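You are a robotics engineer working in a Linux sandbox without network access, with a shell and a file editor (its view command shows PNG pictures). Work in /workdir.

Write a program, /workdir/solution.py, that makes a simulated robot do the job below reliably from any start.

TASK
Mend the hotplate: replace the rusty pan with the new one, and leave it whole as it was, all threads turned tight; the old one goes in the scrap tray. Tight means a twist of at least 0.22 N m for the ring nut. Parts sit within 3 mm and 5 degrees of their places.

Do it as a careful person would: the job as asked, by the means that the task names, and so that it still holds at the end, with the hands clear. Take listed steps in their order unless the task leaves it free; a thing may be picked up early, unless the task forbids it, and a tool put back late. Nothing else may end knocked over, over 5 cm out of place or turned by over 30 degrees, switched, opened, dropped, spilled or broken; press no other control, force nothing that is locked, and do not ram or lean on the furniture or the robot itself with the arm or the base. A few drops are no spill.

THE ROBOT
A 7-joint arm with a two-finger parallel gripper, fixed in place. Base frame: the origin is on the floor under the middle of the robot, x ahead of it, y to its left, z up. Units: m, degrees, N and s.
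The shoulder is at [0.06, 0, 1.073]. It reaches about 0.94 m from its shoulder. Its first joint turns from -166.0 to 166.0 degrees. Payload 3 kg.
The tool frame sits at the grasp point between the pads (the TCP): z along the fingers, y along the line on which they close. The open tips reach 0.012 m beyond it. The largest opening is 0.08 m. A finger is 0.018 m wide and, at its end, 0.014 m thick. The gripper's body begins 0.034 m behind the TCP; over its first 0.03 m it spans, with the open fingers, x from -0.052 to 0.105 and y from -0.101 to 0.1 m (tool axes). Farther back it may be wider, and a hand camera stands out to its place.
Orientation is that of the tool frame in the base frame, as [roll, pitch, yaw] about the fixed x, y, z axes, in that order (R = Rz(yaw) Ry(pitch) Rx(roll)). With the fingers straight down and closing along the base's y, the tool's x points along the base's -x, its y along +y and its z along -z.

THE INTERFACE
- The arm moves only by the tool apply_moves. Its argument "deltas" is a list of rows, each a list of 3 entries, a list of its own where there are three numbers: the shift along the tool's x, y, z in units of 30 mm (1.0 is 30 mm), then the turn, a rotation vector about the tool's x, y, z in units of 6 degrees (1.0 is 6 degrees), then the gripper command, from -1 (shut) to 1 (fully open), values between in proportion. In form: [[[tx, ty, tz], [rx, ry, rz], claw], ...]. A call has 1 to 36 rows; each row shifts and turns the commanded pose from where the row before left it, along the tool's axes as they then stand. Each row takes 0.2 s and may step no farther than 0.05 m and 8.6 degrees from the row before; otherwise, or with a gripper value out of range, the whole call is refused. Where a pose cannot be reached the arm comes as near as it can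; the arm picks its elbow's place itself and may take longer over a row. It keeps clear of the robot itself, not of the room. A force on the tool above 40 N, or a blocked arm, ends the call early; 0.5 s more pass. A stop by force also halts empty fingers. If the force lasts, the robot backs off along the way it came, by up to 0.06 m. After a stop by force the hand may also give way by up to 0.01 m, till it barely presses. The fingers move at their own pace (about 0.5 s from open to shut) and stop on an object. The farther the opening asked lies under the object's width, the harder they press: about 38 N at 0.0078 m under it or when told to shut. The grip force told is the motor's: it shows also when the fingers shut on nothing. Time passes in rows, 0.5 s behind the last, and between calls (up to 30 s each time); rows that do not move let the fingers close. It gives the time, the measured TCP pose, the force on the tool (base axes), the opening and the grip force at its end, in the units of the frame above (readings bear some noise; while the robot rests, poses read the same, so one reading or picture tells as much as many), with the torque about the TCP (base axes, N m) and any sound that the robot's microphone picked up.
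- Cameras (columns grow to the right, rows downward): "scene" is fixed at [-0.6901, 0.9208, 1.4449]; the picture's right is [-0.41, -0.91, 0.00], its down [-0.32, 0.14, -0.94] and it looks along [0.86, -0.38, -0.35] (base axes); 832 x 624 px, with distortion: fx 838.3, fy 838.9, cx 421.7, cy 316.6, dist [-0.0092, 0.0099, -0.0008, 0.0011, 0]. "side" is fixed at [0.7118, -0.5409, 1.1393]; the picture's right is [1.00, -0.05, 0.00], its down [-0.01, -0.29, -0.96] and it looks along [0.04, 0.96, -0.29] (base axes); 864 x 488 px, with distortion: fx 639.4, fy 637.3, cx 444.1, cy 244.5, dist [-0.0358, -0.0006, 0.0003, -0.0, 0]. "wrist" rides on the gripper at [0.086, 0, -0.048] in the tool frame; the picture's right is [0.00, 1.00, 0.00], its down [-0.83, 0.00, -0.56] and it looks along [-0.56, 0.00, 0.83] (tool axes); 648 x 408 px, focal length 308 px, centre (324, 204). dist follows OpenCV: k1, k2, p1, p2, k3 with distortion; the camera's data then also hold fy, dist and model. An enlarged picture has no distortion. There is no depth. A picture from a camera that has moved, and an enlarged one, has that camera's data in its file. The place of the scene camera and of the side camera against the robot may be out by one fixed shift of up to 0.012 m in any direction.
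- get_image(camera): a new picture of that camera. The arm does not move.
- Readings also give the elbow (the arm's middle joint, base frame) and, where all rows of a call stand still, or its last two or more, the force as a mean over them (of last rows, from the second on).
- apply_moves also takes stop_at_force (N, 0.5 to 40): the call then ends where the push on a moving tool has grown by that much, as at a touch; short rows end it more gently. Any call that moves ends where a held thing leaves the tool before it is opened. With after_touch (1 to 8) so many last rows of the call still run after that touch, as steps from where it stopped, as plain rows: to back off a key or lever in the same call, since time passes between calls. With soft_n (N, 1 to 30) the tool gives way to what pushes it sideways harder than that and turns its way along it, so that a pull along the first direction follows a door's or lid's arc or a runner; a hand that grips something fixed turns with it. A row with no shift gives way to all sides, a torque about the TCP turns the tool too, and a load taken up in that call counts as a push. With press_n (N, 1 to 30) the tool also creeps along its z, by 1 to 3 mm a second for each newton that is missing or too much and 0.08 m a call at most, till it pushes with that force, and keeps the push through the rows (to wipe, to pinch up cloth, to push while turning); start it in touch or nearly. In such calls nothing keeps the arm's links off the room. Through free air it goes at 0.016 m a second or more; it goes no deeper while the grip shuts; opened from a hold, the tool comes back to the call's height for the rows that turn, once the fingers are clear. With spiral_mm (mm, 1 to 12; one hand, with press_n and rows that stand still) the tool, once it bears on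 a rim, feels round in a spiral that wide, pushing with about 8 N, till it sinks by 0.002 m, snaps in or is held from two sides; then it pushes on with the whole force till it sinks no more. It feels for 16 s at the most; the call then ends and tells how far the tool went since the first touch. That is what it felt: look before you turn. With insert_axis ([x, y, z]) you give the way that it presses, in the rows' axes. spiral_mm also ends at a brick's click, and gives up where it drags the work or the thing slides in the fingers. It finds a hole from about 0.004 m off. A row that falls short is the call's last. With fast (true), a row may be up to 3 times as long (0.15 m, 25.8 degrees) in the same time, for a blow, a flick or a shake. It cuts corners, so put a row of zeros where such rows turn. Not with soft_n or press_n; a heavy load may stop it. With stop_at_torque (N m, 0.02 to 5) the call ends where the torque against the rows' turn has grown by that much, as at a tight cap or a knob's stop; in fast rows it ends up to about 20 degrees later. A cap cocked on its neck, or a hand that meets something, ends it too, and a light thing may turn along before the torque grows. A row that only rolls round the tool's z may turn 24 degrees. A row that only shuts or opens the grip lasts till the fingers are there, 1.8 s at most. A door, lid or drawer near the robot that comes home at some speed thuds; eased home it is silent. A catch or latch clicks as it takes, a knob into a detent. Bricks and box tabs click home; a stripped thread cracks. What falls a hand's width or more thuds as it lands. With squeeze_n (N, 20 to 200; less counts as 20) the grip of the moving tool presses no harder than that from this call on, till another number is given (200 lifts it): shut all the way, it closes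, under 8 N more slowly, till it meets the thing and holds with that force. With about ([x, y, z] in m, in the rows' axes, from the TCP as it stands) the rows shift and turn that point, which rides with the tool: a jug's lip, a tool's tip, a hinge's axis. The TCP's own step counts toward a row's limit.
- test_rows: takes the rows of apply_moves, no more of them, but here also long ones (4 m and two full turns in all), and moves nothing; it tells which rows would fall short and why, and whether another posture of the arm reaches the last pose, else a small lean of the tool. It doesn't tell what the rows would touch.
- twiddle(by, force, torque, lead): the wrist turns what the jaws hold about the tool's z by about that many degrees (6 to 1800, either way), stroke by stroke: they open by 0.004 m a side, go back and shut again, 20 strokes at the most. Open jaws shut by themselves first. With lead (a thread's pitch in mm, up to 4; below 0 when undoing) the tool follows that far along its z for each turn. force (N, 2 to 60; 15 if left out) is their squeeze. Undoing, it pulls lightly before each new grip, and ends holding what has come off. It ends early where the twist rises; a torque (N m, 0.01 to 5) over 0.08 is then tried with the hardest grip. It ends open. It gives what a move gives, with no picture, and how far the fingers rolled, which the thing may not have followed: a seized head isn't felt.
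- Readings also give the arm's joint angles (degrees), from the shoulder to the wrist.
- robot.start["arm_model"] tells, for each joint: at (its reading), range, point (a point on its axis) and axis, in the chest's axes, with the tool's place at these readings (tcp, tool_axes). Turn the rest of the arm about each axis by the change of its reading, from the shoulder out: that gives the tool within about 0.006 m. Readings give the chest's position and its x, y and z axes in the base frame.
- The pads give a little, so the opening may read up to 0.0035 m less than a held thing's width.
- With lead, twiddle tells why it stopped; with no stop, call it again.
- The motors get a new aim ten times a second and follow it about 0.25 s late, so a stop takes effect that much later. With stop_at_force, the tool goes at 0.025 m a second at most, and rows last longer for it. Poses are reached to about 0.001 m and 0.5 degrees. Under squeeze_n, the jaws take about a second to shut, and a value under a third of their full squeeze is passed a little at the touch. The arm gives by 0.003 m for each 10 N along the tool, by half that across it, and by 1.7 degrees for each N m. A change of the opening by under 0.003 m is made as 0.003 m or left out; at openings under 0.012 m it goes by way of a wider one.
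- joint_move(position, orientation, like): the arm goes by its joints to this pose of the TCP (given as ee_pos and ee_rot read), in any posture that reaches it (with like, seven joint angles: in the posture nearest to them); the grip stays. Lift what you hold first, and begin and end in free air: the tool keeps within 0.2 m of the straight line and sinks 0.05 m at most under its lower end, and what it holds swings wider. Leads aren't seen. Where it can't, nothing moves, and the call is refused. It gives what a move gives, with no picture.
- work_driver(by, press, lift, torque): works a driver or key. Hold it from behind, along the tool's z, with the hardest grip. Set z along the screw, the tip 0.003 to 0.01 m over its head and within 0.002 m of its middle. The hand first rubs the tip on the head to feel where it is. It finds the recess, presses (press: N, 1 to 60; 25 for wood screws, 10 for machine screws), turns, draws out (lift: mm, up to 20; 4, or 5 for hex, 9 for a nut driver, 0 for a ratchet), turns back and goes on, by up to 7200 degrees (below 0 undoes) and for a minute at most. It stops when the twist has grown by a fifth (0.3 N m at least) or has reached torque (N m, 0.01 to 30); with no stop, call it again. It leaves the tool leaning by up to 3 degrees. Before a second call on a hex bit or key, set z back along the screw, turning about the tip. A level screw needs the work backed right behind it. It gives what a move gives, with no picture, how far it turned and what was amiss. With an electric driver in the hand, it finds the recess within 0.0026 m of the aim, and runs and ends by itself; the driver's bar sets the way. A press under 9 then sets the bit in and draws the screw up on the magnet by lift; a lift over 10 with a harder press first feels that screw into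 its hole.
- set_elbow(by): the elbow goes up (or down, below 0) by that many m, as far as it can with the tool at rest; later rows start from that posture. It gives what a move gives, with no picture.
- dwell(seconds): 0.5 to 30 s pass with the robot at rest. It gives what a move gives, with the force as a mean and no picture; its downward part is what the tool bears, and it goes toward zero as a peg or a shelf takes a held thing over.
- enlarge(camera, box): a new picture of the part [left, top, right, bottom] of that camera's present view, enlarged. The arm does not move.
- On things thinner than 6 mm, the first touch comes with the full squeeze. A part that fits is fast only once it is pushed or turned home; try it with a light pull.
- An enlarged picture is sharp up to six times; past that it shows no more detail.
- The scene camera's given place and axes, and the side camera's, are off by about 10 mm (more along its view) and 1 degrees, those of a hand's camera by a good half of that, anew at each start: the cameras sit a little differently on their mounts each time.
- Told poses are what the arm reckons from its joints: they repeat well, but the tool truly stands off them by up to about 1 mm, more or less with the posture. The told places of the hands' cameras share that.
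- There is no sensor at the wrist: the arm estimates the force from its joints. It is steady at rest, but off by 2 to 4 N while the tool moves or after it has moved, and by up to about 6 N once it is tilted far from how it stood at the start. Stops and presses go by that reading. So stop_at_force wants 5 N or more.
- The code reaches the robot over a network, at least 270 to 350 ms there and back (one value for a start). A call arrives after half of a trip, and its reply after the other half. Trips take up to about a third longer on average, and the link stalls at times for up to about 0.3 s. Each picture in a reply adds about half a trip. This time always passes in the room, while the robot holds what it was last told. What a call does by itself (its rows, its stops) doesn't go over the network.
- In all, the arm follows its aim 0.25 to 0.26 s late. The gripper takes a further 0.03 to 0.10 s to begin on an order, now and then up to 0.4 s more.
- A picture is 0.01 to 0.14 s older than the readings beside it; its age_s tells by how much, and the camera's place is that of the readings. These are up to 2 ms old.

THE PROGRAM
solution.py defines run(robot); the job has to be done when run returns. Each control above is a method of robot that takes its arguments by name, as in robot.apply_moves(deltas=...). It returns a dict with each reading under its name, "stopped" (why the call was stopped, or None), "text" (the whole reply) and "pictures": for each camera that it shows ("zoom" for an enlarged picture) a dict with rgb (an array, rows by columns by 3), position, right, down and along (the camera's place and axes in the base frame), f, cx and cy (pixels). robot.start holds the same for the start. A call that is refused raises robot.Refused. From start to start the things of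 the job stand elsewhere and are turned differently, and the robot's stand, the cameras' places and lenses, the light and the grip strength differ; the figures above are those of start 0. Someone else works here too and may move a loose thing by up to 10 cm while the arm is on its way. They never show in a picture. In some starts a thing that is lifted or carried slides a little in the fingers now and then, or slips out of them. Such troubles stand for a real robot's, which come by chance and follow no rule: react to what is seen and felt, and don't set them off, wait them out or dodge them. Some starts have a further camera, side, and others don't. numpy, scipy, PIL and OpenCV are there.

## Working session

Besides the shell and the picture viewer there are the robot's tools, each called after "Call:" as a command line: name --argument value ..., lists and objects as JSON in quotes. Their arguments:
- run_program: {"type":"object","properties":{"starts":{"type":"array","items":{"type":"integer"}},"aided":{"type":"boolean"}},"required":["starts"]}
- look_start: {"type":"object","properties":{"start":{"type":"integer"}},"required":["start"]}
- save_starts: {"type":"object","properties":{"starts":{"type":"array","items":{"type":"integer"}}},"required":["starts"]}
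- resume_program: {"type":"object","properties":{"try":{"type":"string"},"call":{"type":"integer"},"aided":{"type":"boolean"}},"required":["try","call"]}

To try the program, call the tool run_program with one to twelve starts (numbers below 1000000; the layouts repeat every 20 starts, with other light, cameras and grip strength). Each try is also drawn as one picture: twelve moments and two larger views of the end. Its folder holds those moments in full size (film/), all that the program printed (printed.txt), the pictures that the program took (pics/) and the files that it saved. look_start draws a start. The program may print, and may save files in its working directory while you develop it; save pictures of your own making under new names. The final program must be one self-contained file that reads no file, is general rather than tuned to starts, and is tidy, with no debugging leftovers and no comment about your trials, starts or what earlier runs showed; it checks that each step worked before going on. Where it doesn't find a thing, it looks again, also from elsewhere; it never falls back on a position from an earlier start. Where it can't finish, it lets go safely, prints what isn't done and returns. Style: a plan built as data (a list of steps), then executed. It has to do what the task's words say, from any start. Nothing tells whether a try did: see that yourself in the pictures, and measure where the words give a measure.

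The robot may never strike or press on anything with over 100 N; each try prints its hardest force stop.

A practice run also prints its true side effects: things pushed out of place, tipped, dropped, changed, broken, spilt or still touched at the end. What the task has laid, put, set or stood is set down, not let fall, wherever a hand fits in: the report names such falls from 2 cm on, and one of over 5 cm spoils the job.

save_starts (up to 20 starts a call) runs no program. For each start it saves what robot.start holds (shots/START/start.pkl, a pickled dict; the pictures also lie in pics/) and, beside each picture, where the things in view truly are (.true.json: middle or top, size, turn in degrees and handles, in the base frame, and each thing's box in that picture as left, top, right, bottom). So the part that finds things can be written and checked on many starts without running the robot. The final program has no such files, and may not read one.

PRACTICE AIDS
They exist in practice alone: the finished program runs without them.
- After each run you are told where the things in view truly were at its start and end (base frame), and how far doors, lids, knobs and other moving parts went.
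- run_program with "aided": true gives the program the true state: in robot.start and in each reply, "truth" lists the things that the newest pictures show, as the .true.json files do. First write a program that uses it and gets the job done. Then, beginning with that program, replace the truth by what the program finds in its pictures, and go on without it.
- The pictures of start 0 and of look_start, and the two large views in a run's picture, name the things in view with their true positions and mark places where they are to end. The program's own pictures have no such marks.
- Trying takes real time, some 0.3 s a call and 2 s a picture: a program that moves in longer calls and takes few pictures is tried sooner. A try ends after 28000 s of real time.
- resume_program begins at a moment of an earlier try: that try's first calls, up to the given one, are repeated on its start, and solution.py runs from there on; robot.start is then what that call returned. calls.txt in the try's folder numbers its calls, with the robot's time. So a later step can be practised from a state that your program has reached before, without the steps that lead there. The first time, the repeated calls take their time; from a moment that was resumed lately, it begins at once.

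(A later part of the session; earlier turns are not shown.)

```bash
cd /workdir; cat src/a_geometry* src/b_things*
```

```text
"""Mends the hotplate: strips the burner, scraps the rusty pan, fits the new one, builds it all up again.

Everything is found with the hand camera, by fitting the outlines of the things' shapes to its pictures.
Poses are 4 x 4 matrices in the base frame. A thing's own frame sits under its middle, with z up.
The hand's frame is the tool frame turned over: z runs up the fingers, and the camera stands at -x.
"""
import collections
import contextlib
import copy
import functools
import itertools

import cv2
import numpy as np
from numpy.linalg import inv, norm
from scipy.spatial.transform import Rotation

MM = 0.001
UP = np.array([0.0, 0.0, 1.0])


# ------------------------------------------------------------------------------------------ frames

def frame(position=(0, 0, 0), turn=(0, 0, 0)):
    """A pose from a position and a rotation vector in degrees."""
    pose = np.eye(4)
    pose[:3, :3] = Rotation.from_rotvec(np.radians(turn)).as_matrix()
    pose[:3, 3] = position
    return pose


def upright(position=(0, 0, 0), yaw=0.0):
    return frame(position, (0, 0, yaw))


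def overturned(height):
    """A half turn about a level axis at this height."""
    return frame(2 * height * UP, (180, 0, 0))


def raised(pose, height):
    return frame(height * UP) @ pose


def at_height(pose, height):
    return raised(pose, height - pose[2, 3])


def transform(pose, points):
    return points @ pose[:3, :3].T + pose[:3, 3]


def place_of(pose):
    return pose[:3, 3]


def yaw_of(pose):
    return np.degrees(np.arctan2(pose[1, 0] - pose[0, 1], pose[0, 0] + pose[1, 1]))


def turn_of(pose):
    return np.degrees(Rotation.from_matrix(pose[:3, :3]).as_rotvec())


def lean_of(pose):
    """The turn that is left of a pose once its yaw is taken out."""
    return turn_of(upright(yaw=-yaw_of(pose)) @ pose)


def tilt_of(pose):
    return np.degrees(np.arccos(np.clip(pose[2, 2], -1, 1)))


def turned(pose, turn, about):
    """The pose, turned by a rotation vector in degrees about a point."""
    return frame(about, turn) @ frame(-np.asarray(about)) @ pose


def apart(first, second):
    """The distance between two points, seen from above."""
    return norm((first - second)[..., :2], axis=-1)


def near(first, second, distance, angle):
    """Whether two poses lie within this distance and angle of each other."""
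    return norm(place_of(first) - place_of(second)) < distance and norm(turn_of(inv(first) @ second)) < angle


def heading(yaw):
    return np.array([np.cos(np.radians(yaw)), np.sin(np.radians(yaw)), 0.0])


def bearing(vector):
    return np.degrees(np.arctan2(vector[1], vector[0]))


def wrapped(angle, period=360.0):
    return (angle + period / 2) % period - period / 2


def unit(vectors):
    return vectors / np.maximum(norm(vectors, axis=-1, keepdims=True), 1e-12)


def lattice(*axes):
    """All combinations of the values on the axes, one to a row."""
    return np.stack(np.meshgrid(*axes, indexing="ij"), axis=-1).reshape(-1, len(axes))


def around(half, step):
    """Values a step apart from -half to half."""
    count = int(round(half / step))
    return step * np.arange(-count, count + 1)


def nearby(sideways, step, upward=0):
    """Shifts a step apart, as far as given to each side and up and down; all three in mm."""
    return MM * lattice(around(sideways, step), around(sideways, step), around(upward, step))




# ------------------------------------------------------------------------------------------ things

# A colour is made of shades; a shade is a range each for log(red / green), log(blue / green) and the brightness.
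DARK = (((-0.25, 0.2), (-0.25, 0.3), (0, 90)),)
DARK_ON_WOOD = (*DARK, ((-0.25, 0.36), (-0.5, 0.3), (0, 65)))
STEEL = (((-0.2, 0.1), (-0.13, 0.22), (70, 400)),)
DULL_STEEL = (*STEEL, ((-0.2, 0.26), (-0.28, 0.22), (40, 120)))
CREAM = (((-0.08, 0.11), (-0.28, 0.02), (70, 400)),)
RUST = (((0.37, 0.9), (-0.6, 0.0), (15, 200)),)
BRASS = (((-0.1, 1.2), (-3.0, -0.62), (25, 400)), ((-0.15, 0.08), (-3.0, -0.1), (170, 400)))
BLUE = (((-1.2, -0.15), (0.2, 1.2), (25, 400)),)
WOOD = (((0.03, 0.36), (-0.62, -0.13), (110, 400)),)
FINGER_WHITE = np.array([194, 198, 204])


class Thing:
    """Something on the bench; its pose is None till it is found.

    Its bulk is a block of this size with rounded corners, in mm. A hollow one has only a wall and a floor,
    and may flare toward its rim. period is the turn after which it looks the same; round things have none.
    """

    waist = None

    def __init__(self, name, size, corner=0.0, shape=None, colour=None, period=None, wall=None, flare=0.0):
        self.name, self.shape, self.colour, self.period, self.pose = name, shape, colour, period, None
        self.half, self.height, self.corner = MM * np.array(size[:2]) / 2, MM * size[2], MM * corner
        self.wall, self.flare = wall and MM * wall, flare

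    @property
    def middle(self):
        return transform(self.pose, self.height / 2 * UP)

    @property
    def top(self):
        return self.middle[2] + self.height / 2 * abs(self.pose[2, 2]) + self.half[0] * norm(self.pose[2, :2])

    @property
    def floor(self):
        """The height at which another thing rests on or in this one."""
        return self.pose[2, 3] + self.wall if self.wall else self.top

    def lowest(self, pose):
        """The height of the thing's lowest point, were it at this pose."""
        return transform(pose, self.shape.points)[:, 2].min()

    def turned_like(self, pose, other):
        """Of the poses in which the thing looks as it does in this one, the one most like the other."""
        yaw = yaw_of(inv(pose) @ other)
        return pose @ upright(yaw=yaw - wrapped(yaw, self.period) if self.period else yaw)

    def beyond(self, local):
        excess = abs(local[..., :2]) - self.half + self.corner
        return norm(np.maximum(excess, 0), axis=-1) + np.minimum(excess.max(axis=-1), 0) - self.corner

    def outside(self, points):
        """How far the points lie outside the block, seen from above."""
        return self.beyond(transform(inv(upright(self.middle, yaw_of(self.pose))), points))

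    def clearance(self, points, upward):
        """How far the points keep from the thing; heights are known better, so they count upward times as much."""
        local = transform(inv(self.pose), points)
        under_rim = self.height - local[..., 2]
        sideways = self.beyond(local) + self.flare * np.clip(under_rim, 0, self.height)
        if self.wall:
            sideways = np.maximum(sideways, np.minimum(-sideways - self.wall, upward * (local[..., 2] - self.wall)))
        return np.maximum(sideways, upward * np.maximum(-under_rim, -local[..., 2]))


class Part(Thing):
    """A thing that the hand moves.

    seat is its height in mm over the hotplate's foot, and entry the length of its way down into that seat.
    grips are poses of the hand in its frame, each with a bonus. width is the opening in mm that holds it,
    and opening the one that takes it in. A part with a waist has much the same outline when it is turned over at that height.
    """

    def __init__(self, name, diameter, height, shape, colour, seat, entry, grips, width, opening, waist=None, **build):
        super().__init__(name, (diameter, diameter, height), diameter / 2, shape, colour, **build)
        self.seat, self.entry, self.grips, self.width, self.opening = MM * seat, MM * entry, grips, MM * width, MM * opening
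        self.wide, self.waist = diameter > 2 * opening, waist and MM * waist


WALL_SLANT, TURNING_LEAN = 36.0, 48
WALL_PINCH = frame((0, 0, -7.5 * MM))
LEAN_WORTH = 0.6 * MM


def round_grips(band, rise):
    """Grips across a round part's band at this height, the TCP standing rise mm back from it.

    The hand leans about the line between its pads, or takes a shallow hold, only where it has to.
    """
    return [(upright(band * MM * UP, yaw) @ frame(turn=(0, lean, 0)) @ frame((rise + more) * MM * UP),
             -2 * LEAN_WORTH * abs(lean) - 2 * MM * more)
            for lean in around(108, 12) for more in (0, 4 * np.cos(np.radians(2 * lean))) for yaw in range(0, 360, 15)]


def overturned_grips(height):
    """Grips across a round part of this height that lies upside down; the farther the hand leans, the farther it can turn it."""
    return [(overturned(height * MM / 2) @ upright(16.5 * MM * UP, yaw) @ frame(turn=(0, lean, 0)), LEAN_WORTH * (abs(lean) / 2 - 360))
            for lean in (-30, -12, 0, 12, 24, TURNING_LEAN) for yaw in range(0, 360, 15)]


def wall_grips():
    """Pinches of a pan's slanting wall, the hand leaning outward; the nearer to the slant the better."""
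    return [(upright(yaw=yaw) @ frame(MM * np.array([58.6, 0, 14.5]), (0, lean, 0)) @ upright(yaw=side) @ inv(WALL_PINCH),
             LEAN_WORTH * lean) for lean in (31, 22, 14, 6) for yaw in range(0, 360, 15) for side in (90, -90)]


def arm_grips():
    """Grips of the grate by one of its four arms, near the middle."""
    return [(upright(yaw=yaw) @ frame(MM * np.array([-36, 0, 62.5]), (0, lean, 0)) @ upright(yaw=side),
             -2 * LEAN_WORTH * abs(lean) - 15 * MM * (side != 0))
            for lean in around(24, 12) for yaw in QUARTERS for side in (0, 180)]


def given(hold, angle):
    """The hold of a part after it has swung by this angle in the fingers, toward lying square to them."""
    return turned(hold, min(angle, tilt_of(hold)) * unit(np.cross(hold[:3, 2], UP)), place_of(WALL_PINCH))
```

```bash
cd /workdir; cat src/c_vision* src/d_arm*
```

```text
# ------------------------------------------------------------------------------------------ vision

FIXED = (0, 0, 0, 0, 0, 0)
VIEW_SPREAD = (0.4, 0.4, 0.4, 0.06, 0.06, 0.06)
EDGE_NOISE, CLEAR_EDGE, CHANCE_EDGE, DIRECTIONS, GLARE = 1.5, 0.6, 0.5, 12, 238


class View:
    """A picture of the hand camera, with the hand's pose and the poses in it of the fingers and of what they hold.

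    The gains, one for each of red, green and blue, make up for the light and for the camera's colour cast.
    """

    def __init__(self, picture, hand, gap, holds=(), gains=1.0):
        self.image = cv2.GaussianBlur(np.float32(picture["rgb"] * gains), (0, 0), 0.6)
        self.glare = cv2.erode(np.uint8(picture["rgb"].min(axis=2) >= GLARE), None)
        self.focal, self.centre = picture["f"], np.array([picture["cx"], picture["cy"]])
        self.size = np.array(self.image.shape[1::-1])
        self.hand, self.colour_maps = hand, {}
        self.fingers = Thing("fingers", (0, 0, 0), shape=fingers_shape(gap))
        self.carried = {self.fingers: np.eye(4), **dict(holds)}

    def project(self, points):
        return self.focal * points[..., :2] / np.maximum(points[..., 2:], 0.01) + self.centre

    def shows(self, points):
        pixels = self.project(points)
        return np.all((pixels > 4) & (pixels < self.size - 5), axis=-1) & (points[..., 2] > 0.01)

    def across(self, points, tangents):
        """The unit normals, in the picture, of edges through these points."""
        along = unit(self.project(points + 1e-5 * tangents) - self.project(points))
        return along[..., ::-1] * (-1, 1)

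    def cells(self, points):
        """The rows and columns at which the points show."""
        pixels = np.clip(self.project(points) + 0.5, 0, self.size - 1).astype(int)
        return pixels[..., 1], pixels[..., 0]

    def colour_map(self, colour):
        """How well each pixel fits the colour, from 0 to 1."""
        if colour not in self.colour_maps:
            red, green, blue = np.log(self.image + 10).transpose(2, 0, 1)
            measures = (red - green, blue - green, self.image.max(axis=2))
            inside = [[np.minimum(measure - low, high - measure) / soft
                       for measure, (low, high), soft in zip(measures, shade, (0.08, 0.08, 25))] for shade in colour]
            self.colour_maps[colour] = np.clip(0.5 + np.min(inside, axis=1).max(axis=0), 0, 1)
        return self.colour_maps[colour]

    def edge_maps(self):
        """For each direction, how clearly an edge runs across it at or beside each pixel, from 0 to 1."""
        down, right = np.gradient(np.sqrt(self.image + 10), axis=(0, 1))
        whole = np.sum(down ** 2 + right ** 2, axis=2)
        maps = []
        for angle in np.arange(DIRECTIONS) * np.pi / DIRECTIONS:
            part = np.sum((np.cos(angle) * right + np.sin(angle) * down) ** 2, axis=2)
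            clear = np.float32(np.minimum(np.sqrt(part) / CLEAR_EDGE, 1) * (part / (whole + 1e-6)) ** 4)
            maps.append(np.pad(cv2.GaussianBlur(cv2.dilate(clear, None), (0, 0), 0.8)[1:-1, 1:-1], 1))
        return np.array(maps)

    def edges_at(self, points, normals):
        """How clearly edges with these normals run through the points."""
        directions = np.round(np.arctan2(normals[:, 1], normals[:, 0]) / np.pi * DIRECTIONS).astype(int) % DIRECTIONS
        return self.edge_maps[(directions, *self.cells(points))]

    def edges(self, pixels, normals, reach):
        """For each pixel, the offset along its normal to the likeliest edge within reach, and that edge's strength."""
        steps = around(reach + 1.5, 0.5)
        line = pixels[:, None] + steps[:, None] * normals[:, None]
        lines = [np.float32(line + side * normals[:, None, ::-1] * (-1, 1)) for side in (-1.5, 0, 1.5)]
        profile = np.mean([cv2.remap(self.image, at, None, cv2.INTER_LINEAR, borderMode=cv2.BORDER_REPLICATE) for at in lines], axis=0)
        profile = np.sqrt(profile + 10)
        slope = norm(profile[:, 2:] - profile[:, :-2], axis=2)
        before, here, after = slope[:, :-2], slope[:, 1:-1], slope[:, 2:]
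        peaks = here * (here >= before) * (here > after)
        best = np.argmax(np.sqrt(peaks) * np.exp(-(steps[2:-2] / reach) ** 2), axis=1)
        before, here, after, strength = (part[np.arange(len(best)), best] for part in (before, here, after, peaks))
        fine = 0.25 * (after - before) / np.maximum(2 * here - before - after, 1e-6)
        return steps[2:-2][best] + np.clip(fine, -0.25, 0.25), strength


class Screen:
    """The faces that some things turn to the camera; scene gives their poses in its frame."""

    def __init__(self, scene):
        corners = [transform(pose, thing.shape.triangles) for thing, pose in scene.items()]
        a, b, c = np.float32(np.concatenate([np.empty((0, 3, 3)), *corners])).transpose(1, 0, 2)
        normal = unit(np.cross(b - a, c - a))
        offset = np.sum(normal * a, axis=1)
        self.normals, self.offsets = normal[offset < 0], offset[offset < 0, None]
        self.sides = [np.cross(start, end)[offset < 0] for start, end in ((a, b), (b, c), (c, a))]

    def hides(self, points):
        rays = np.float32(points).T
        covered = self.normals @ rays < self.offsets - 0.4 * MM
        for side in self.sides:
            covered &= side @ rays <= 0
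        return covered.any(axis=0)


def thinned(numbers, most):
    return numbers[np.linspace(0, len(numbers) - 1, min(most, len(numbers))).astype(int)]


def twist(points, pull):
    """How errors that grow along pull at these points grow with a small shift and turn of their frame."""
    return np.column_stack([pull, np.cross(points, pull)])


class Eye:
    """Finds things in views, and knows where the camera sits on the hand."""

    def __init__(self, mount, things):
        self.mount, self.things = mount, things

    def camera(self, view):
        return view.hand @ self.mount

    def scene(self, view, without=None):
        """The poses of the fingers and of all found things in the camera's frame."""
        poses = {thing: inv(self.mount) @ hold for thing, hold in view.carried.items()}
        poses.update({thing: inv(self.camera(view)) @ thing.pose for thing in self.things if thing.pose is not None})
        return {thing: pose for thing, pose in poses.items() if thing is not without}

    def outline(self, view, thing, pose, screen, most):
        """The points of the thing's outline that a view shows, their normals there, and their share of the whole."""
        shape = thing.shape
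        numbers = thinned(np.flatnonzero(shape.contour(place_of(inv(pose)))), most)
        numbers = numbers[~Screen({thing: pose}).hides(transform(pose, shape.points[numbers]))]
        points = transform(pose, shape.points[numbers])
        seen = view.shows(points) & ~screen.hides(points)
        return points[seen], view.across(points, shape.tangents[numbers] @ pose[:3, :3].T)[seen], seen.sum() / max(len(seen), 1)

    def shown(self, view, thing):
        """The share of the thing's outline that the view ought to show."""
        return self.outline(view, thing, inv(self.camera(view)) @ thing.pose, Screen(self.scene(view, thing)), 100)[2]

    def legible(self, view, thing, pose):
        """How much of its usual score can be asked of the thing at this pose, seeing that glare blots out edges."""
        points = self.outline(view, thing, inv(self.camera(view)) @ pose, Screen(self.scene(view, thing)), 100)[0]
        return 1 - 0.7 * view.glare[view.cells(points)].sum() / max(len(points), 1)

    def search(self, views, thing, poses, shifts=np.zeros((1, 3))):
        """Tries the thing at these poses, each moved by all the shifts; gives for each its best score and pose, the best first.

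        A score, from 0 to 1, says how well edges lie under the thing's outline and its colour within.
        """
        screens = [Screen(self.scene(view, thing)) for view in views]
        found = []
        for pose in poses:
            scores, shares = np.zeros(len(shifts)), 0.0
            for view, screen in zip(views, screens):
                camera = self.camera(view)
                at, moved = inv(camera) @ pose, (shifts @ camera[:3, :3])[:, None]
                spots = transform(at, thing.shape.spots[thing.shape.face(place_of(inv(at)))][:40])
                spots = spots[view.shows(spots)]
                spots = spots[~screen.hides(spots)]
                colour = view.colour_map(thing.colour)[view.cells(spots + moved)].sum(axis=1) / max(len(spots), 1)
                likely = colour > 0.2
                if likely.any():
                    points, normals, share = self.outline(view, thing, at, screen, 120)
                    edges = view.edges_at(points + moved[likely], normals).sum(axis=1) / max(len(points), 1)
                    scores[likely] += share * edges * np.minimum(colour[likely] / 0.55, 1)
                    shares += share
                else:
                    shares += len(spots) > 0
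            found.append((scores.max() / max(shares, 0.4), frame(shifts[np.argmax(scores)]) @ pose))
        return sorted(found, key=lambda one: -one[0])

    def score(self, views, thing):
        return self.search(views, thing, [thing.pose])[0][0]

    def evidence(self, views, thing, pose):
        """How much outline the views bear out for the thing at this pose, less what they belie."""
        outlines = [self.outline(view, thing, inv(self.camera(view)) @ pose, Screen(self.scene(view, thing)), 1000) for view in views]
        return sum(np.sum(view.edges_at(points, normals) - CHANCE_EDGE) for view, (points, normals, _) in zip(views, outlines))

    def way_up(self, views, thing, pose):
        """The pose, or its turned-over twin if the edges within the thing's outline speak for that."""
        if thing.waist is None:
            return pose
        same, twin = (self.best_fit(views, thing, [one], (3, 3, 5, 1, 1, 0))[1] for one in (pose, pose @ overturned(thing.waist)))
        return twin if self.evidence(views, thing, twin) > self.evidence(views, thing, same) else pose

    def best_fit(self, views, thing, poses, spread, pivot=None):
        """Fits the thing from each of the poses, boldly and warily, and gives the best score and pose."""
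        last, fitted = thing.pose, []
        for thing.pose, reaches in itertools.product(poses, ((9, 6, 4, 2.5, 1.5), (3, 2, 1.5))):
            self.fit(views, {thing: spread}, reaches, pivot=pivot)
            fitted.append((self.score(views, thing), thing.pose))
        thing.pose = last
        return max(fitted, key=lambda one: one[0])

    def narrow(self, views, thing, poses, shifts, turns, step):
        """Searches from these poses, then round the best finds with ever finer turns; gives the few best poses."""
        found = self.search(views, thing, poses, shifts)
        for turn in turns:
            poses = [turned(pose, turn * axis, transform(pose, thing.height / 2 * UP))
                     for _, pose in found[:10] for axis in (0 * UP, *np.eye(3), *-np.eye(3))]
            found = self.search(views, thing, poses, nearby(3 * step, step, 2 * step))
        return [pose for _, pose in found[:4]]

    def pinpoint(self, views, thing, poses, shifts):
        """The best score and pose, however aslant, that a search from these poses leads to."""
        return self.best_fit(views, thing, self.narrow(views, thing, poses, shifts, (8, 4), 1.5), (3, 3, 3, 4, 4, 4))

    def fit(self, views, spreads, reaches, mount_spread=FIXED, pivot=None, by_fingers=False):
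        """Moves the things in spreads, and the mount, till their outlines, and the fingers' if asked, lie on the edges in the views.

        A spread says how far a pose may be off, as three shifts in mm and three turns in degrees: about
        the thing's own axes, or about those of the pivot. Edges are sought within each of the reaches in turn.
        """
        things = list(spreads)
        scales = np.array([*spreads.values(), mount_spread] + [VIEW_SPREAD if len(views) > 1 else FIXED] * len(views), float)
        scales = scales * np.repeat([MM, np.radians(1)], 3)
        pivots = [thing.pose if pivot is None else pivot for thing in things]
        offsets = [inv(about) @ thing.pose for about, thing in zip(pivots, things)]
        mount, hands, unknown = self.mount, [view.hand for view in views], np.zeros(scales.size)
        for reach in reaches:
            matches = [(number, slot, *match) for number, view in enumerate(views)
                       for slot, thing in enumerate(things + [view.fingers] * by_fingers)
                       for match in self.matches(view, thing, reach)]
            for _ in range(3):
                matrix, vector = np.eye(scales.size), unknown.copy()
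                for number, slot, local, pixels, normals, strengths in matches:
                    view, on_bench = views[number], slot < len(things)
                    pose = inv(self.camera(view)) @ things[slot].pose if on_bench else inv(self.mount)
                    points = transform(pose, local)
                    errors = np.sum((view.project(points) - pixels) * normals, axis=1)
                    pull = np.column_stack([normals, -np.sum(normals * points[:, :2], axis=1) / points[:, 2]]) * view.focal / points[:, 2:]
                    slopes = np.zeros((len(local), *scales.shape))
                    slopes[:, len(things)] = -twist(points, pull)
                    if on_bench:
                        slopes[:, slot] = twist(transform(offsets[slot], local), pull @ (pose @ inv(offsets[slot]))[:3, :3])
                        slopes[:, len(things) + 1 + number] = -twist(transform(self.mount, points), pull @ self.mount[:3, :3].T)
                    slopes = (slopes * scales).reshape(len(local), -1)
                    weights = (np.minimum(strengths / CLEAR_EDGE, 1) / (1 + (errors / (0.4 * reach)) ** 2) / EDGE_NOISE) ** 2
                    matrix += slopes.T @ (slopes * weights[:, None])
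                    vector += slopes.T @ (errors * weights)
                unknown -= np.linalg.solve(matrix, vector)
                steps = [frame(step[:3], np.degrees(step[3:])) for step in unknown.reshape(-1, 6) * scales]
                for thing, about, step, offset in zip(things, pivots, steps, offsets):
                    thing.pose = about @ step @ offset
                self.mount = mount @ steps[len(things)]
                for view, hand, step in zip(views, hands, steps[len(things) + 1:]):
                    view.hand = hand @ step
        for view, hand in zip(views, hands):
            view.hand = hand

    def matches(self, view, thing, reach):
        """Points of the thing's outline, in its own frame, with the edges found near them; nothing if it is out of sight."""
        scene = self.scene(view)
        pose = scene.pop(thing)
        points, normals, _ = self.outline(view, thing, pose, Screen(scene), 400)
        if len(points) > 8:
            offsets, strengths = view.edges(view.project(points), normals, reach)
            yield transform(inv(pose), points), view.project(points) + offsets[:, None] * normals, normals, strengths


# ------------------------------------------------------------------------------------------ arm

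FLIP = np.diag([-1.0, 1.0, -1.0, 1.0])
FULL_OPENING = 0.08
WRIST_HEIGHT, WRIST_OFFSET, ARM_LENGTH = 0.207, 0.088, 0.7175
ROLL_MIDDLE, ROLL_PLAY, MOST_LEAN, MOST_INWARD_LEAN = 45.0, 145.0, 58.0, 42.0
TOUCH_N, BUMP_N = 6, 12


class Trouble(Exception):
    """A step went wrong; it may be tried again."""


class Arm:
    """Moves the hand along straight lines. hand is the measured pose, and aim the commanded one."""

    def __init__(self, robot):
        self.robot = robot
        self.shoulder = np.add(robot.start["chest position"], robot.start["arm_model"]["point"][1])
        self.note(robot.start)
        self.aim, self.claw = self.hand, 1.0

    def note(self, reading):
        tool = frame(reading["ee_pos"])
        tool[:3, :3] = Rotation.from_euler("xyz", reading["ee_rot"], degrees=True).as_matrix()
        self.hand, self.gap, self.joints = tool @ FLIP, reading["finger_gap"], reading["joint angles"]
        return reading

    def bearing(self, pose):
        return bearing(place_of(pose) - self.shoulder)

    def roll(self, pose):
        """The hand's yaw against the arm's bearing, counted the way that the last joint can give it."""
        return wrapped(yaw_of(pose) - self.bearing(pose) - ROLL_MIDDLE) + ROLL_MIDDLE

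    def slack(self, pose):
        """How much farther the arm could stretch with the hand at this pose."""
        wrist = transform(inv(pose), self.shoulder) - WRIST_HEIGHT * UP
        return ARM_LENGTH - np.hypot(norm(wrist[:2]) - WRIST_OFFSET, wrist[2])

    def reaches(self, pose):
        inward = np.degrees(np.arctan2(-pose[:3, 2] @ heading(self.bearing(pose)), pose[2, 2]))
        return (tilt_of(pose) < MOST_LEAN and inward < MOST_INWARD_LEAN
                and abs(self.roll(pose) - ROLL_MIDDLE) < ROLL_PLAY and self.slack(pose) > 0)

    def drawn_in(self, pose, slack=0.0):
        """The pose, drawn toward the shoulder as far as is needed to reach it."""
        while self.slack(pose) < slack:
            pose = frame(-MM * heading(self.bearing(pose))) @ pose
        return pose

    def path(self, start, goal, stride, eased=False):
        """Poses along the straight way to the goal, turning the way round that the last joint allows."""
        turn = wrapped(yaw_of(goal) - yaw_of(start))
        if abs(turn) > 20:
            by_joints = self.joints[0] + self.joints[2] - self.joints[6]
            turn += 360 * round((self.bearing(goal) + self.roll(goal) - by_joints - turn) / 360)
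        begin = np.array([*place_of(start), yaw_of(start), *lean_of(start)])
        change = np.array([*place_of(goal), yaw_of(start) + turn, *lean_of(goal)]) - begin
        shares = np.linspace(0, 1, int(max(norm(change[:3]) / stride, (abs(turn) + norm(change[4:])) / 5)) + 2)
        if eased:
            shares = (1 - np.cos(np.pi * shares)) / 2
        return [upright(at[:3], at[3]) @ frame(turn=at[4:]) for at in begin + shares[:, None] * change]

    def pass_through(self, way, guard=None):
        """Goes from the first of these poses through the others, or till the tool meets a force of guard; tells if it got through."""
        steps = [inv(before @ FLIP) @ after @ FLIP for before, after in zip(way, way[1:])]
        rows = [[list(place_of(step) / 0.03), list(turn_of(step) / 6), self.claw] for step in steps]
        limits = {"stop_at_force": guard} if guard else {}
        for first in range(0, len(rows), 36):
            if self.note(self.robot.apply_moves(deltas=rows[first:first + 36], **limits))["stopped"]:
                self.aim = self.hand
                return False
        self.aim = way[-1]
        return True

    def move(self, goal, stride=0.03, guard=None, free=True):
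        """Goes straight to the goal. A free hand starts from where it is measured to be, which makes up for its lag; a bound one from its aim."""
        return self.pass_through(self.path(self.hand if free else self.aim, goal, stride, guard is None), guard)

    def go(self, goal, stride=0.03):
        """A move through free air."""
        for _ in range(3):
            if not self.move(goal, stride):
                raise Trouble("the arm was stopped on its way")
            if norm(place_of(self.hand) - place_of(goal)) < 6 * MM:
                return
        raise Trouble("the arm did not get where it was sent")

    def open_to(self, gap):
        self.claw = float(np.clip(2 * gap / FULL_OPENING - 1, -1, 1))
        self.note(self.robot.apply_moves(deltas=[[[0, 0, 0], [0, 0, 0], self.claw]]))

    def rest(self):
        self.note(self.robot.dwell(seconds=0.5))

    def twiddle(self, **how):
        reading = self.note(self.robot.twiddle(**how))
        self.aim = self.hand
        return reading
```

```bash
cd /workdir; cat src/e_bench*
```

```text
# ------------------------------------------------------------------------------------------ room to work in

HAND_POINTS = MM * np.concatenate([
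    lattice((-32, 0, 32), around(101, 14.4), (35, 64)),
    *(lattice([x], (-25, 0, 25), [z]) for x, z in ((52, 44), (52, 70), (-55, 60), (-73, 50), (-90, 44), (-105, 58))),
    *([radius * heading(yaw) + z * UP for yaw in range(0, 360, 45)] for radius, z in ((55, 100), (55, 150), (75, 200)))])
AMPLE, LEAST = 22 * MM, 3 * MM
ON_ITS_RIM, ON_ITS_HEAD = (72, 78, 84, 87, 90, 93, 96), (156, 168, 180)
THREAD_PITCH, THREAD_HEIGHT = 1.5 * MM, 4.5 * MM


def finger_points(opening):
    return MM * np.array([(x, side * (opening / MM / 2 + y), z) for x in (-9, 0, 9) for side in (-1, 1)
                          for y, z in ((0, -10), (7, -10), (14, -8), (16, 8), (22, 20), (28, 34))])


def swept(poses, points):
    """The points of a frame at each of its poses."""
    poses = np.array(poses)
    return points @ poses[:, :3, :3].transpose(0, 2, 1) + poses[:, None, :3, 3]


class Place:
    """Where a part is to be put.

    It rides with its mate, if it has one, and the part may first touch it at the height entry. The part may come down
    aslant by one of the gives, and then settles. Of the turns that look alike, a degree from this one costs worth.
    """

    def __init__(self, part, pose, mate=None, entry=0.0, gives=(0,), worth=0.0):
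        self.part, self.mate, self.entry, self.gives = part, mate, entry, gives
        self.offset = inv(mate.pose) @ pose if mate else pose
        self.turns = [(yaw, -worth * abs(yaw)) for yaw in range(-180, 180, part.period or 15)]

    def pose(self, yaw=0.0):
        return (self.mate.pose @ self.offset if self.mate else self.offset) @ upright(yaw=yaw)

    def release(self, hold, give):
        """The hand's pose in the place's frame as it lets go, and by how much the part touches sooner.

        A wide part swings flat in the fingers as it is lowered. A small one is let go where it touches.
        """
        hand = inv(given(hold, give))
        droop = max(self.part.lowest(np.eye(4)) - self.part.lowest(hand @ hold), 0)
        return (hand, droop) if self.part.wide else (raised(hand, droop), 0.0)


class Bench:
    """The things of the job, and the choice of grips and free spots among them. bumps are poses that the hand could not get to."""

    def __init__(self, arm):
        self.arm = arm
        self.table = Thing("table", (0, 0, 30))
        self.board = Thing("board", (720, 330, 12), 0, BOARD_SHAPE, WOOD, period=180)
        self.backdrop = Thing("whatever stands behind the board", (2000, 400, 300))
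        self.tray = Thing("scrap tray", (160, 150, 24), 10, TRAY_SHAPE, BLUE, period=180, wall=4)
        self.body = Thing("hotplate", (210, 200, 63), 6, BODY_SHAPE, CREAM, period=180)
        self.fixtures = {Thing("knob", (50, 80, 55)): frame((55 * MM, -100 * MM, 0)),
                         Thing("stud", (22, 22, 93), 11): frame(),
                         **{Thing("socket", (21, 21, 71), 10.5): frame(88 * MM * heading(yaw + 45)) for yaw in QUARTERS}}
        self.grate = Part("pot grate", 186, 68, GRATE_SHAPE, DARK_ON_WOOD, 63, 8, arm_grips(), 8, 30, period=90)
        self.cap = Part("burner cap", 56, 16, CAP_SHAPE, DARK, 95, 7, round_grips(11, 7) + overturned_grips(16), 54.5, 70, 10.7)
        self.crown = Part("flame crown", 54, 20, CROWN_SHAPE, DULL_STEEL, 82, 11, round_grips(12, 3) + overturned_grips(20), 52, 67, 12.5)
        self.nut = Part("ring nut", 38, 16, NUT_SHAPE, BRASS, 66, 27, round_grips(8, 6.5), 36.3, 48)
        self.old_pan, self.new_pan = self.pans = [
            Part(name, 126, 18, PAN_SHAPE, colour, 63, 30, wall_grips(), 3, 12, wall=3.6, flare=0.72)
            for name, colour in (("rusty pan", RUST), ("new pan", STEEL))]
        self.stack = [self.new_pan, self.nut, self.crown, self.cap, self.grate]
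        self.parts = [self.grate, self.cap, self.crown, self.nut, *self.pans]
        self.things = [self.board, self.tray, self.body, *self.parts]
        self.bumps = []

    # ---- where things are and belong

    def seat(self, part):
        return self.body.pose @ upright(part.seat * UP, 45)

    def seated(self, part, lift=0.0):
        """Whether the part lies in its seat on the hotplate, or up to lift over it."""
        if part.pose is None:
            return False
        off = inv(self.seat(part)) @ part.pose
        return (norm(off[:2, 3]) < 3 * MM and -2.5 * MM < off[2, 3] < lift + 2.5 * MM and tilt_of(off) < 4
                and (not part.period or abs(wrapped(yaw_of(off), part.period)) < 4))

    def on_stud(self, part):
        return apart(part.middle, self.body.middle) < 6 * MM and part.top < self.body.top + 28 * MM

    def riders(self, thing):
        """The parts that lie on the hotplate, or in the tray."""
        if thing in self.parts or thing.pose is None:
            return []
        return [part for part in self.parts if part.pose is not None and thing.outside(part.middle) < 0]

    def parked(self, part):
        """Whether the part lies clear of the hotplate, the tray and the other parts."""
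        return part.pose is not None and all(
            thing.outside(part.middle) > part.half[0] - 4 * MM for thing in self.things[1:] if thing is not part and thing.pose is not None)

    def scrapped(self, part):
        return part in self.riders(self.tray) and part.top < self.tray.top + 4 * MM

    def seat_place(self, part):
        lift = THREAD_HEIGHT * (part is self.nut)
        seat = raised(self.seat(part), lift)
        if part is self.cap:
            seat[:2, 3] = self.crown.pose[:2, 3]
        return Place(part, seat, self.body, part.entry - lift, (0, 12, 20, 28) if part in self.pans else (0,),
                     0.1 * MM * (part in (self.grate, self.cap, self.crown)))

    def scrap_place(self, part):
        return Place(part, raised(self.tray.pose, self.tray.wall), self.tray, self.tray.height - self.tray.wall, (0, 12, 20, 28))

    def levels(self, thing, point, slack):
        """The heights at which the thing may be resting, within slack of this point."""
        heights, is_part = [], thing in self.parts
        if is_part and apart(point, self.body.middle) < slack + 10 * MM:
            heights += [self.seat(thing)[2, 3] + lift for lift in {0, THREAD_HEIGHT * (thing is self.nut)}]
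        for under in (*self.pans, self.tray, self.body, self.board, self.table)[0 if is_part else -2:]:
            if under is not thing and under.pose is not None and under.outside(point) < slack:
                heights.append(under.floor)
                if under.outside(point) < -slack:
                    break
        return heights

    def crowded_out(self, thing, pose):
        """Whether the thing cannot be at this pose, since something solid of its size or more is there."""
        points = transform(pose, thing.height * np.outer((0.25, 0.5, 0.75), UP))
        return any(np.sum(other.clearance(points, 1) < -MM) > 1
                   for other in self.obstacles(thing) if other is not self.grate and other.half[0] > 0.8 * thing.half[0])

    # ---- room for the hand

    def obstacles(self, without=None):
        for fixture, offset in self.fixtures.items():
            fixture.pose = self.body.pose @ offset
        return [thing for thing in (self.table, *self.things, *self.fixtures) if thing is not without and thing.pose is not None]

    def passing_heights(self, hands, points):
        """For each of these poses, the least height for the hand at which these points of it pass over everything."""
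        points = swept([at_height(hand, 0) for hand in hands], points)
        rises = [np.where(thing.outside(points) < 15 * MM, thing.top - points[..., 2], -np.inf) for thing in self.obstacles()]
        return 12 * MM + np.max(rises, axis=(0, 2))

    def merits(self, part, hands):
        """How good each pose is for the open hand: roomy, well in reach, and with the camera toward the robot."""
        merits = np.full(len(hands), -np.inf)
        reached = [number for number, hand in enumerate(hands) if self.arm.reaches(hand)]
        if reached:
            hands = [hands[number] for number in reached]
            body, fingers = swept(hands, HAND_POINTS), swept(hands, finger_points(part.opening))
            room = np.min([np.minimum(thing.clearance(body, 2).min(axis=1), thing.clearance(fingers, 10).min(axis=1))
                           for thing in (*self.obstacles(part), self.backdrop)], axis=0)
            ease = [0.1 * min(self.arm.slack(hand), 0.04) - 0.02 * MM * abs(self.arm.roll(hand)) for hand in hands]
            merits[reached] = np.where(room > -LEAST, np.minimum(room, AMPLE) + 10 * np.minimum(room - LEAST, 0) + ease, -np.inf)
        return merits

    def best_landing(self, hold, place):
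        """The merit, the hand's pose and the droop of the best way to put a part in this hold in its place."""
        releases = {give: place.release(hold, give) for give in place.gives if give < tilt_of(hold) + 12}
        choices = [(bonus - LEAN_WORTH * min(give, 120), place.pose(yaw) @ hand, droop)
                   for yaw, bonus in place.turns for give, (hand, droop) in releases.items()]
        bonuses, hands, droops = zip(*choices)
        merits = self.merits(place.part, hands) + bonuses
        return merits.max(), hands[np.argmax(merits)], droops[np.argmax(merits)]

    def best_grip(self, part, pose, place=None):
        """The best grip of the part at this pose that can also put it in the place; None if there is none."""
        hands = [pose @ grip for grip, _ in part.grips]
        merits = self.merits(part, hands) + [bonus for _, bonus in part.grips]
        for number, bump in itertools.product(np.flatnonzero(np.isfinite(merits)), self.bumps):
            merits[number] -= AMPLE * near(hands[number], bump, 3 * MM, 20)
        best, best_merit = None, -np.inf
        for number in np.argsort(-merits)[:80]:
            if merits[number] + AMPLE + 4 * MM <= best_merit:
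                break
            grip = part.grips[number][0]
            merit = merits[number] + (self.best_landing(self.hold_of(part, grip), place)[0] if place else AMPLE + 4 * MM)
            if merit > best_merit:
                best, best_merit = grip, merit
        return best

    def nearest_grip(self, part, hand):
        """Of the grips of the part as it lies, the one most like this pose of the hand."""
        return max((grip for grip, _ in part.grips), key=lambda grip: np.trace((inv(hand) @ part.pose @ grip)[:3, :3])
                   - 10 * norm(place_of(hand) - place_of(part.pose @ grip)))

    def hold_of(self, part, grip):
        """The part's pose in the hand once it is lifted; a pan swings till its wall lies flat between the pads."""
        return given(inv(grip), tilt_of(grip) - WALL_SLANT) if part in self.pans else inv(grip)

    def reserved(self, part):
        """Points that the hand will take up when it changes the pans."""
        poses = [pose for pose in (self.scrap_place(self.old_pan).pose(), self.new_pan.pose) if pose is not None]
        grips = [self.best_grip(pan, pose) if pan is not part else None for pan, pose in zip(self.pans, poses)]
        return [point for pose, grip in zip(poses, grips) if grip is not None for point in transform(pose @ grip, HAND_POINTS)]

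    def free_place(self, part):
        """A level spot for the part, with room round it and away from the table's edge.

        A small part may come down there aslant and topple upright. One that is upside down is stood on its
        rim, or else put down as it is, where the hand has room to lean over it.
        """
        table, board = self.table, self.board
        spots = transform(table.pose, lattice(around(table.half[0], 5 * MM), around(table.half[1], 5 * MM), [0]))
        spots[:, 2] = np.where(board.outside(spots) < 0, board.top, table.top)
        rooms = [thing.outside(spots) - part.half[0] for thing in (*self.obstacles(part), self.backdrop) if thing not in (table, board)]
        rooms += [np.maximum(apart(spots, point) - part.half[0], 2 * (point[2] - spots[:, 2] - part.height)) for point in self.reserved(part)]
        far = apart(spots, self.arm.shoulder)
        cost = (0.01 * apart(spots, self.body.middle) + 0.05 * np.maximum(far - 0.7, 0)
                + 0.15 * np.maximum(table.outside(spots) + part.half[0] + 60 * MM, 0))
        choices = []
        for yaw in yaw_of(table.pose) + 45 + (around(45, 15) if part.period else np.zeros(1)):
            feet = spots[:, None] + [part.half[0] * heading(yaw + turn) for turn in range(0, 360, part.period or 45)]
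            side = np.where(spots[:, 2:] > table.top, -1, 1)
            footing = np.minimum(side * board.outside(feet), -table.outside(feet)).min(axis=1) - 4 * MM
            room = np.minimum(np.min([*rooms, footing], axis=0), AMPLE)
            choices += [(room[number] - cost[number], number, yaw) for number in np.flatnonzero((room > LEAST) & (far < 0.85))]
        grips = [grip for grip, bonus in part.grips if bonus >= 0]
        if part.pose is not None and tilt_of(part.pose) > 120:
            grips = [upright(20 * MM * UP, yaw) @ frame(turn=(0, TURNING_LEAN, 0)) for yaw in range(0, 360, 15)]
        best, best_merit = None, -np.inf
        for merit, number, yaw in sorted(choices, reverse=True)[:1500]:
            if merit <= best_merit:
                break
            pose = upright(spots[number], yaw)
            merit = min(merit, self.merits(part, [pose @ grip for grip in grips]).max() - cost[number])
            if merit > best_merit:
                best, best_merit = pose, merit
        if best is None:
            raise Trouble(f"there is no free spot for the {part.name}")
        gives = [*range(0, 25 if part is self.grate else 61, 12), *(ON_ITS_RIM + ON_ITS_HEAD) * bool(part.waist)]
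        return Place(part, best, gives=gives)
```

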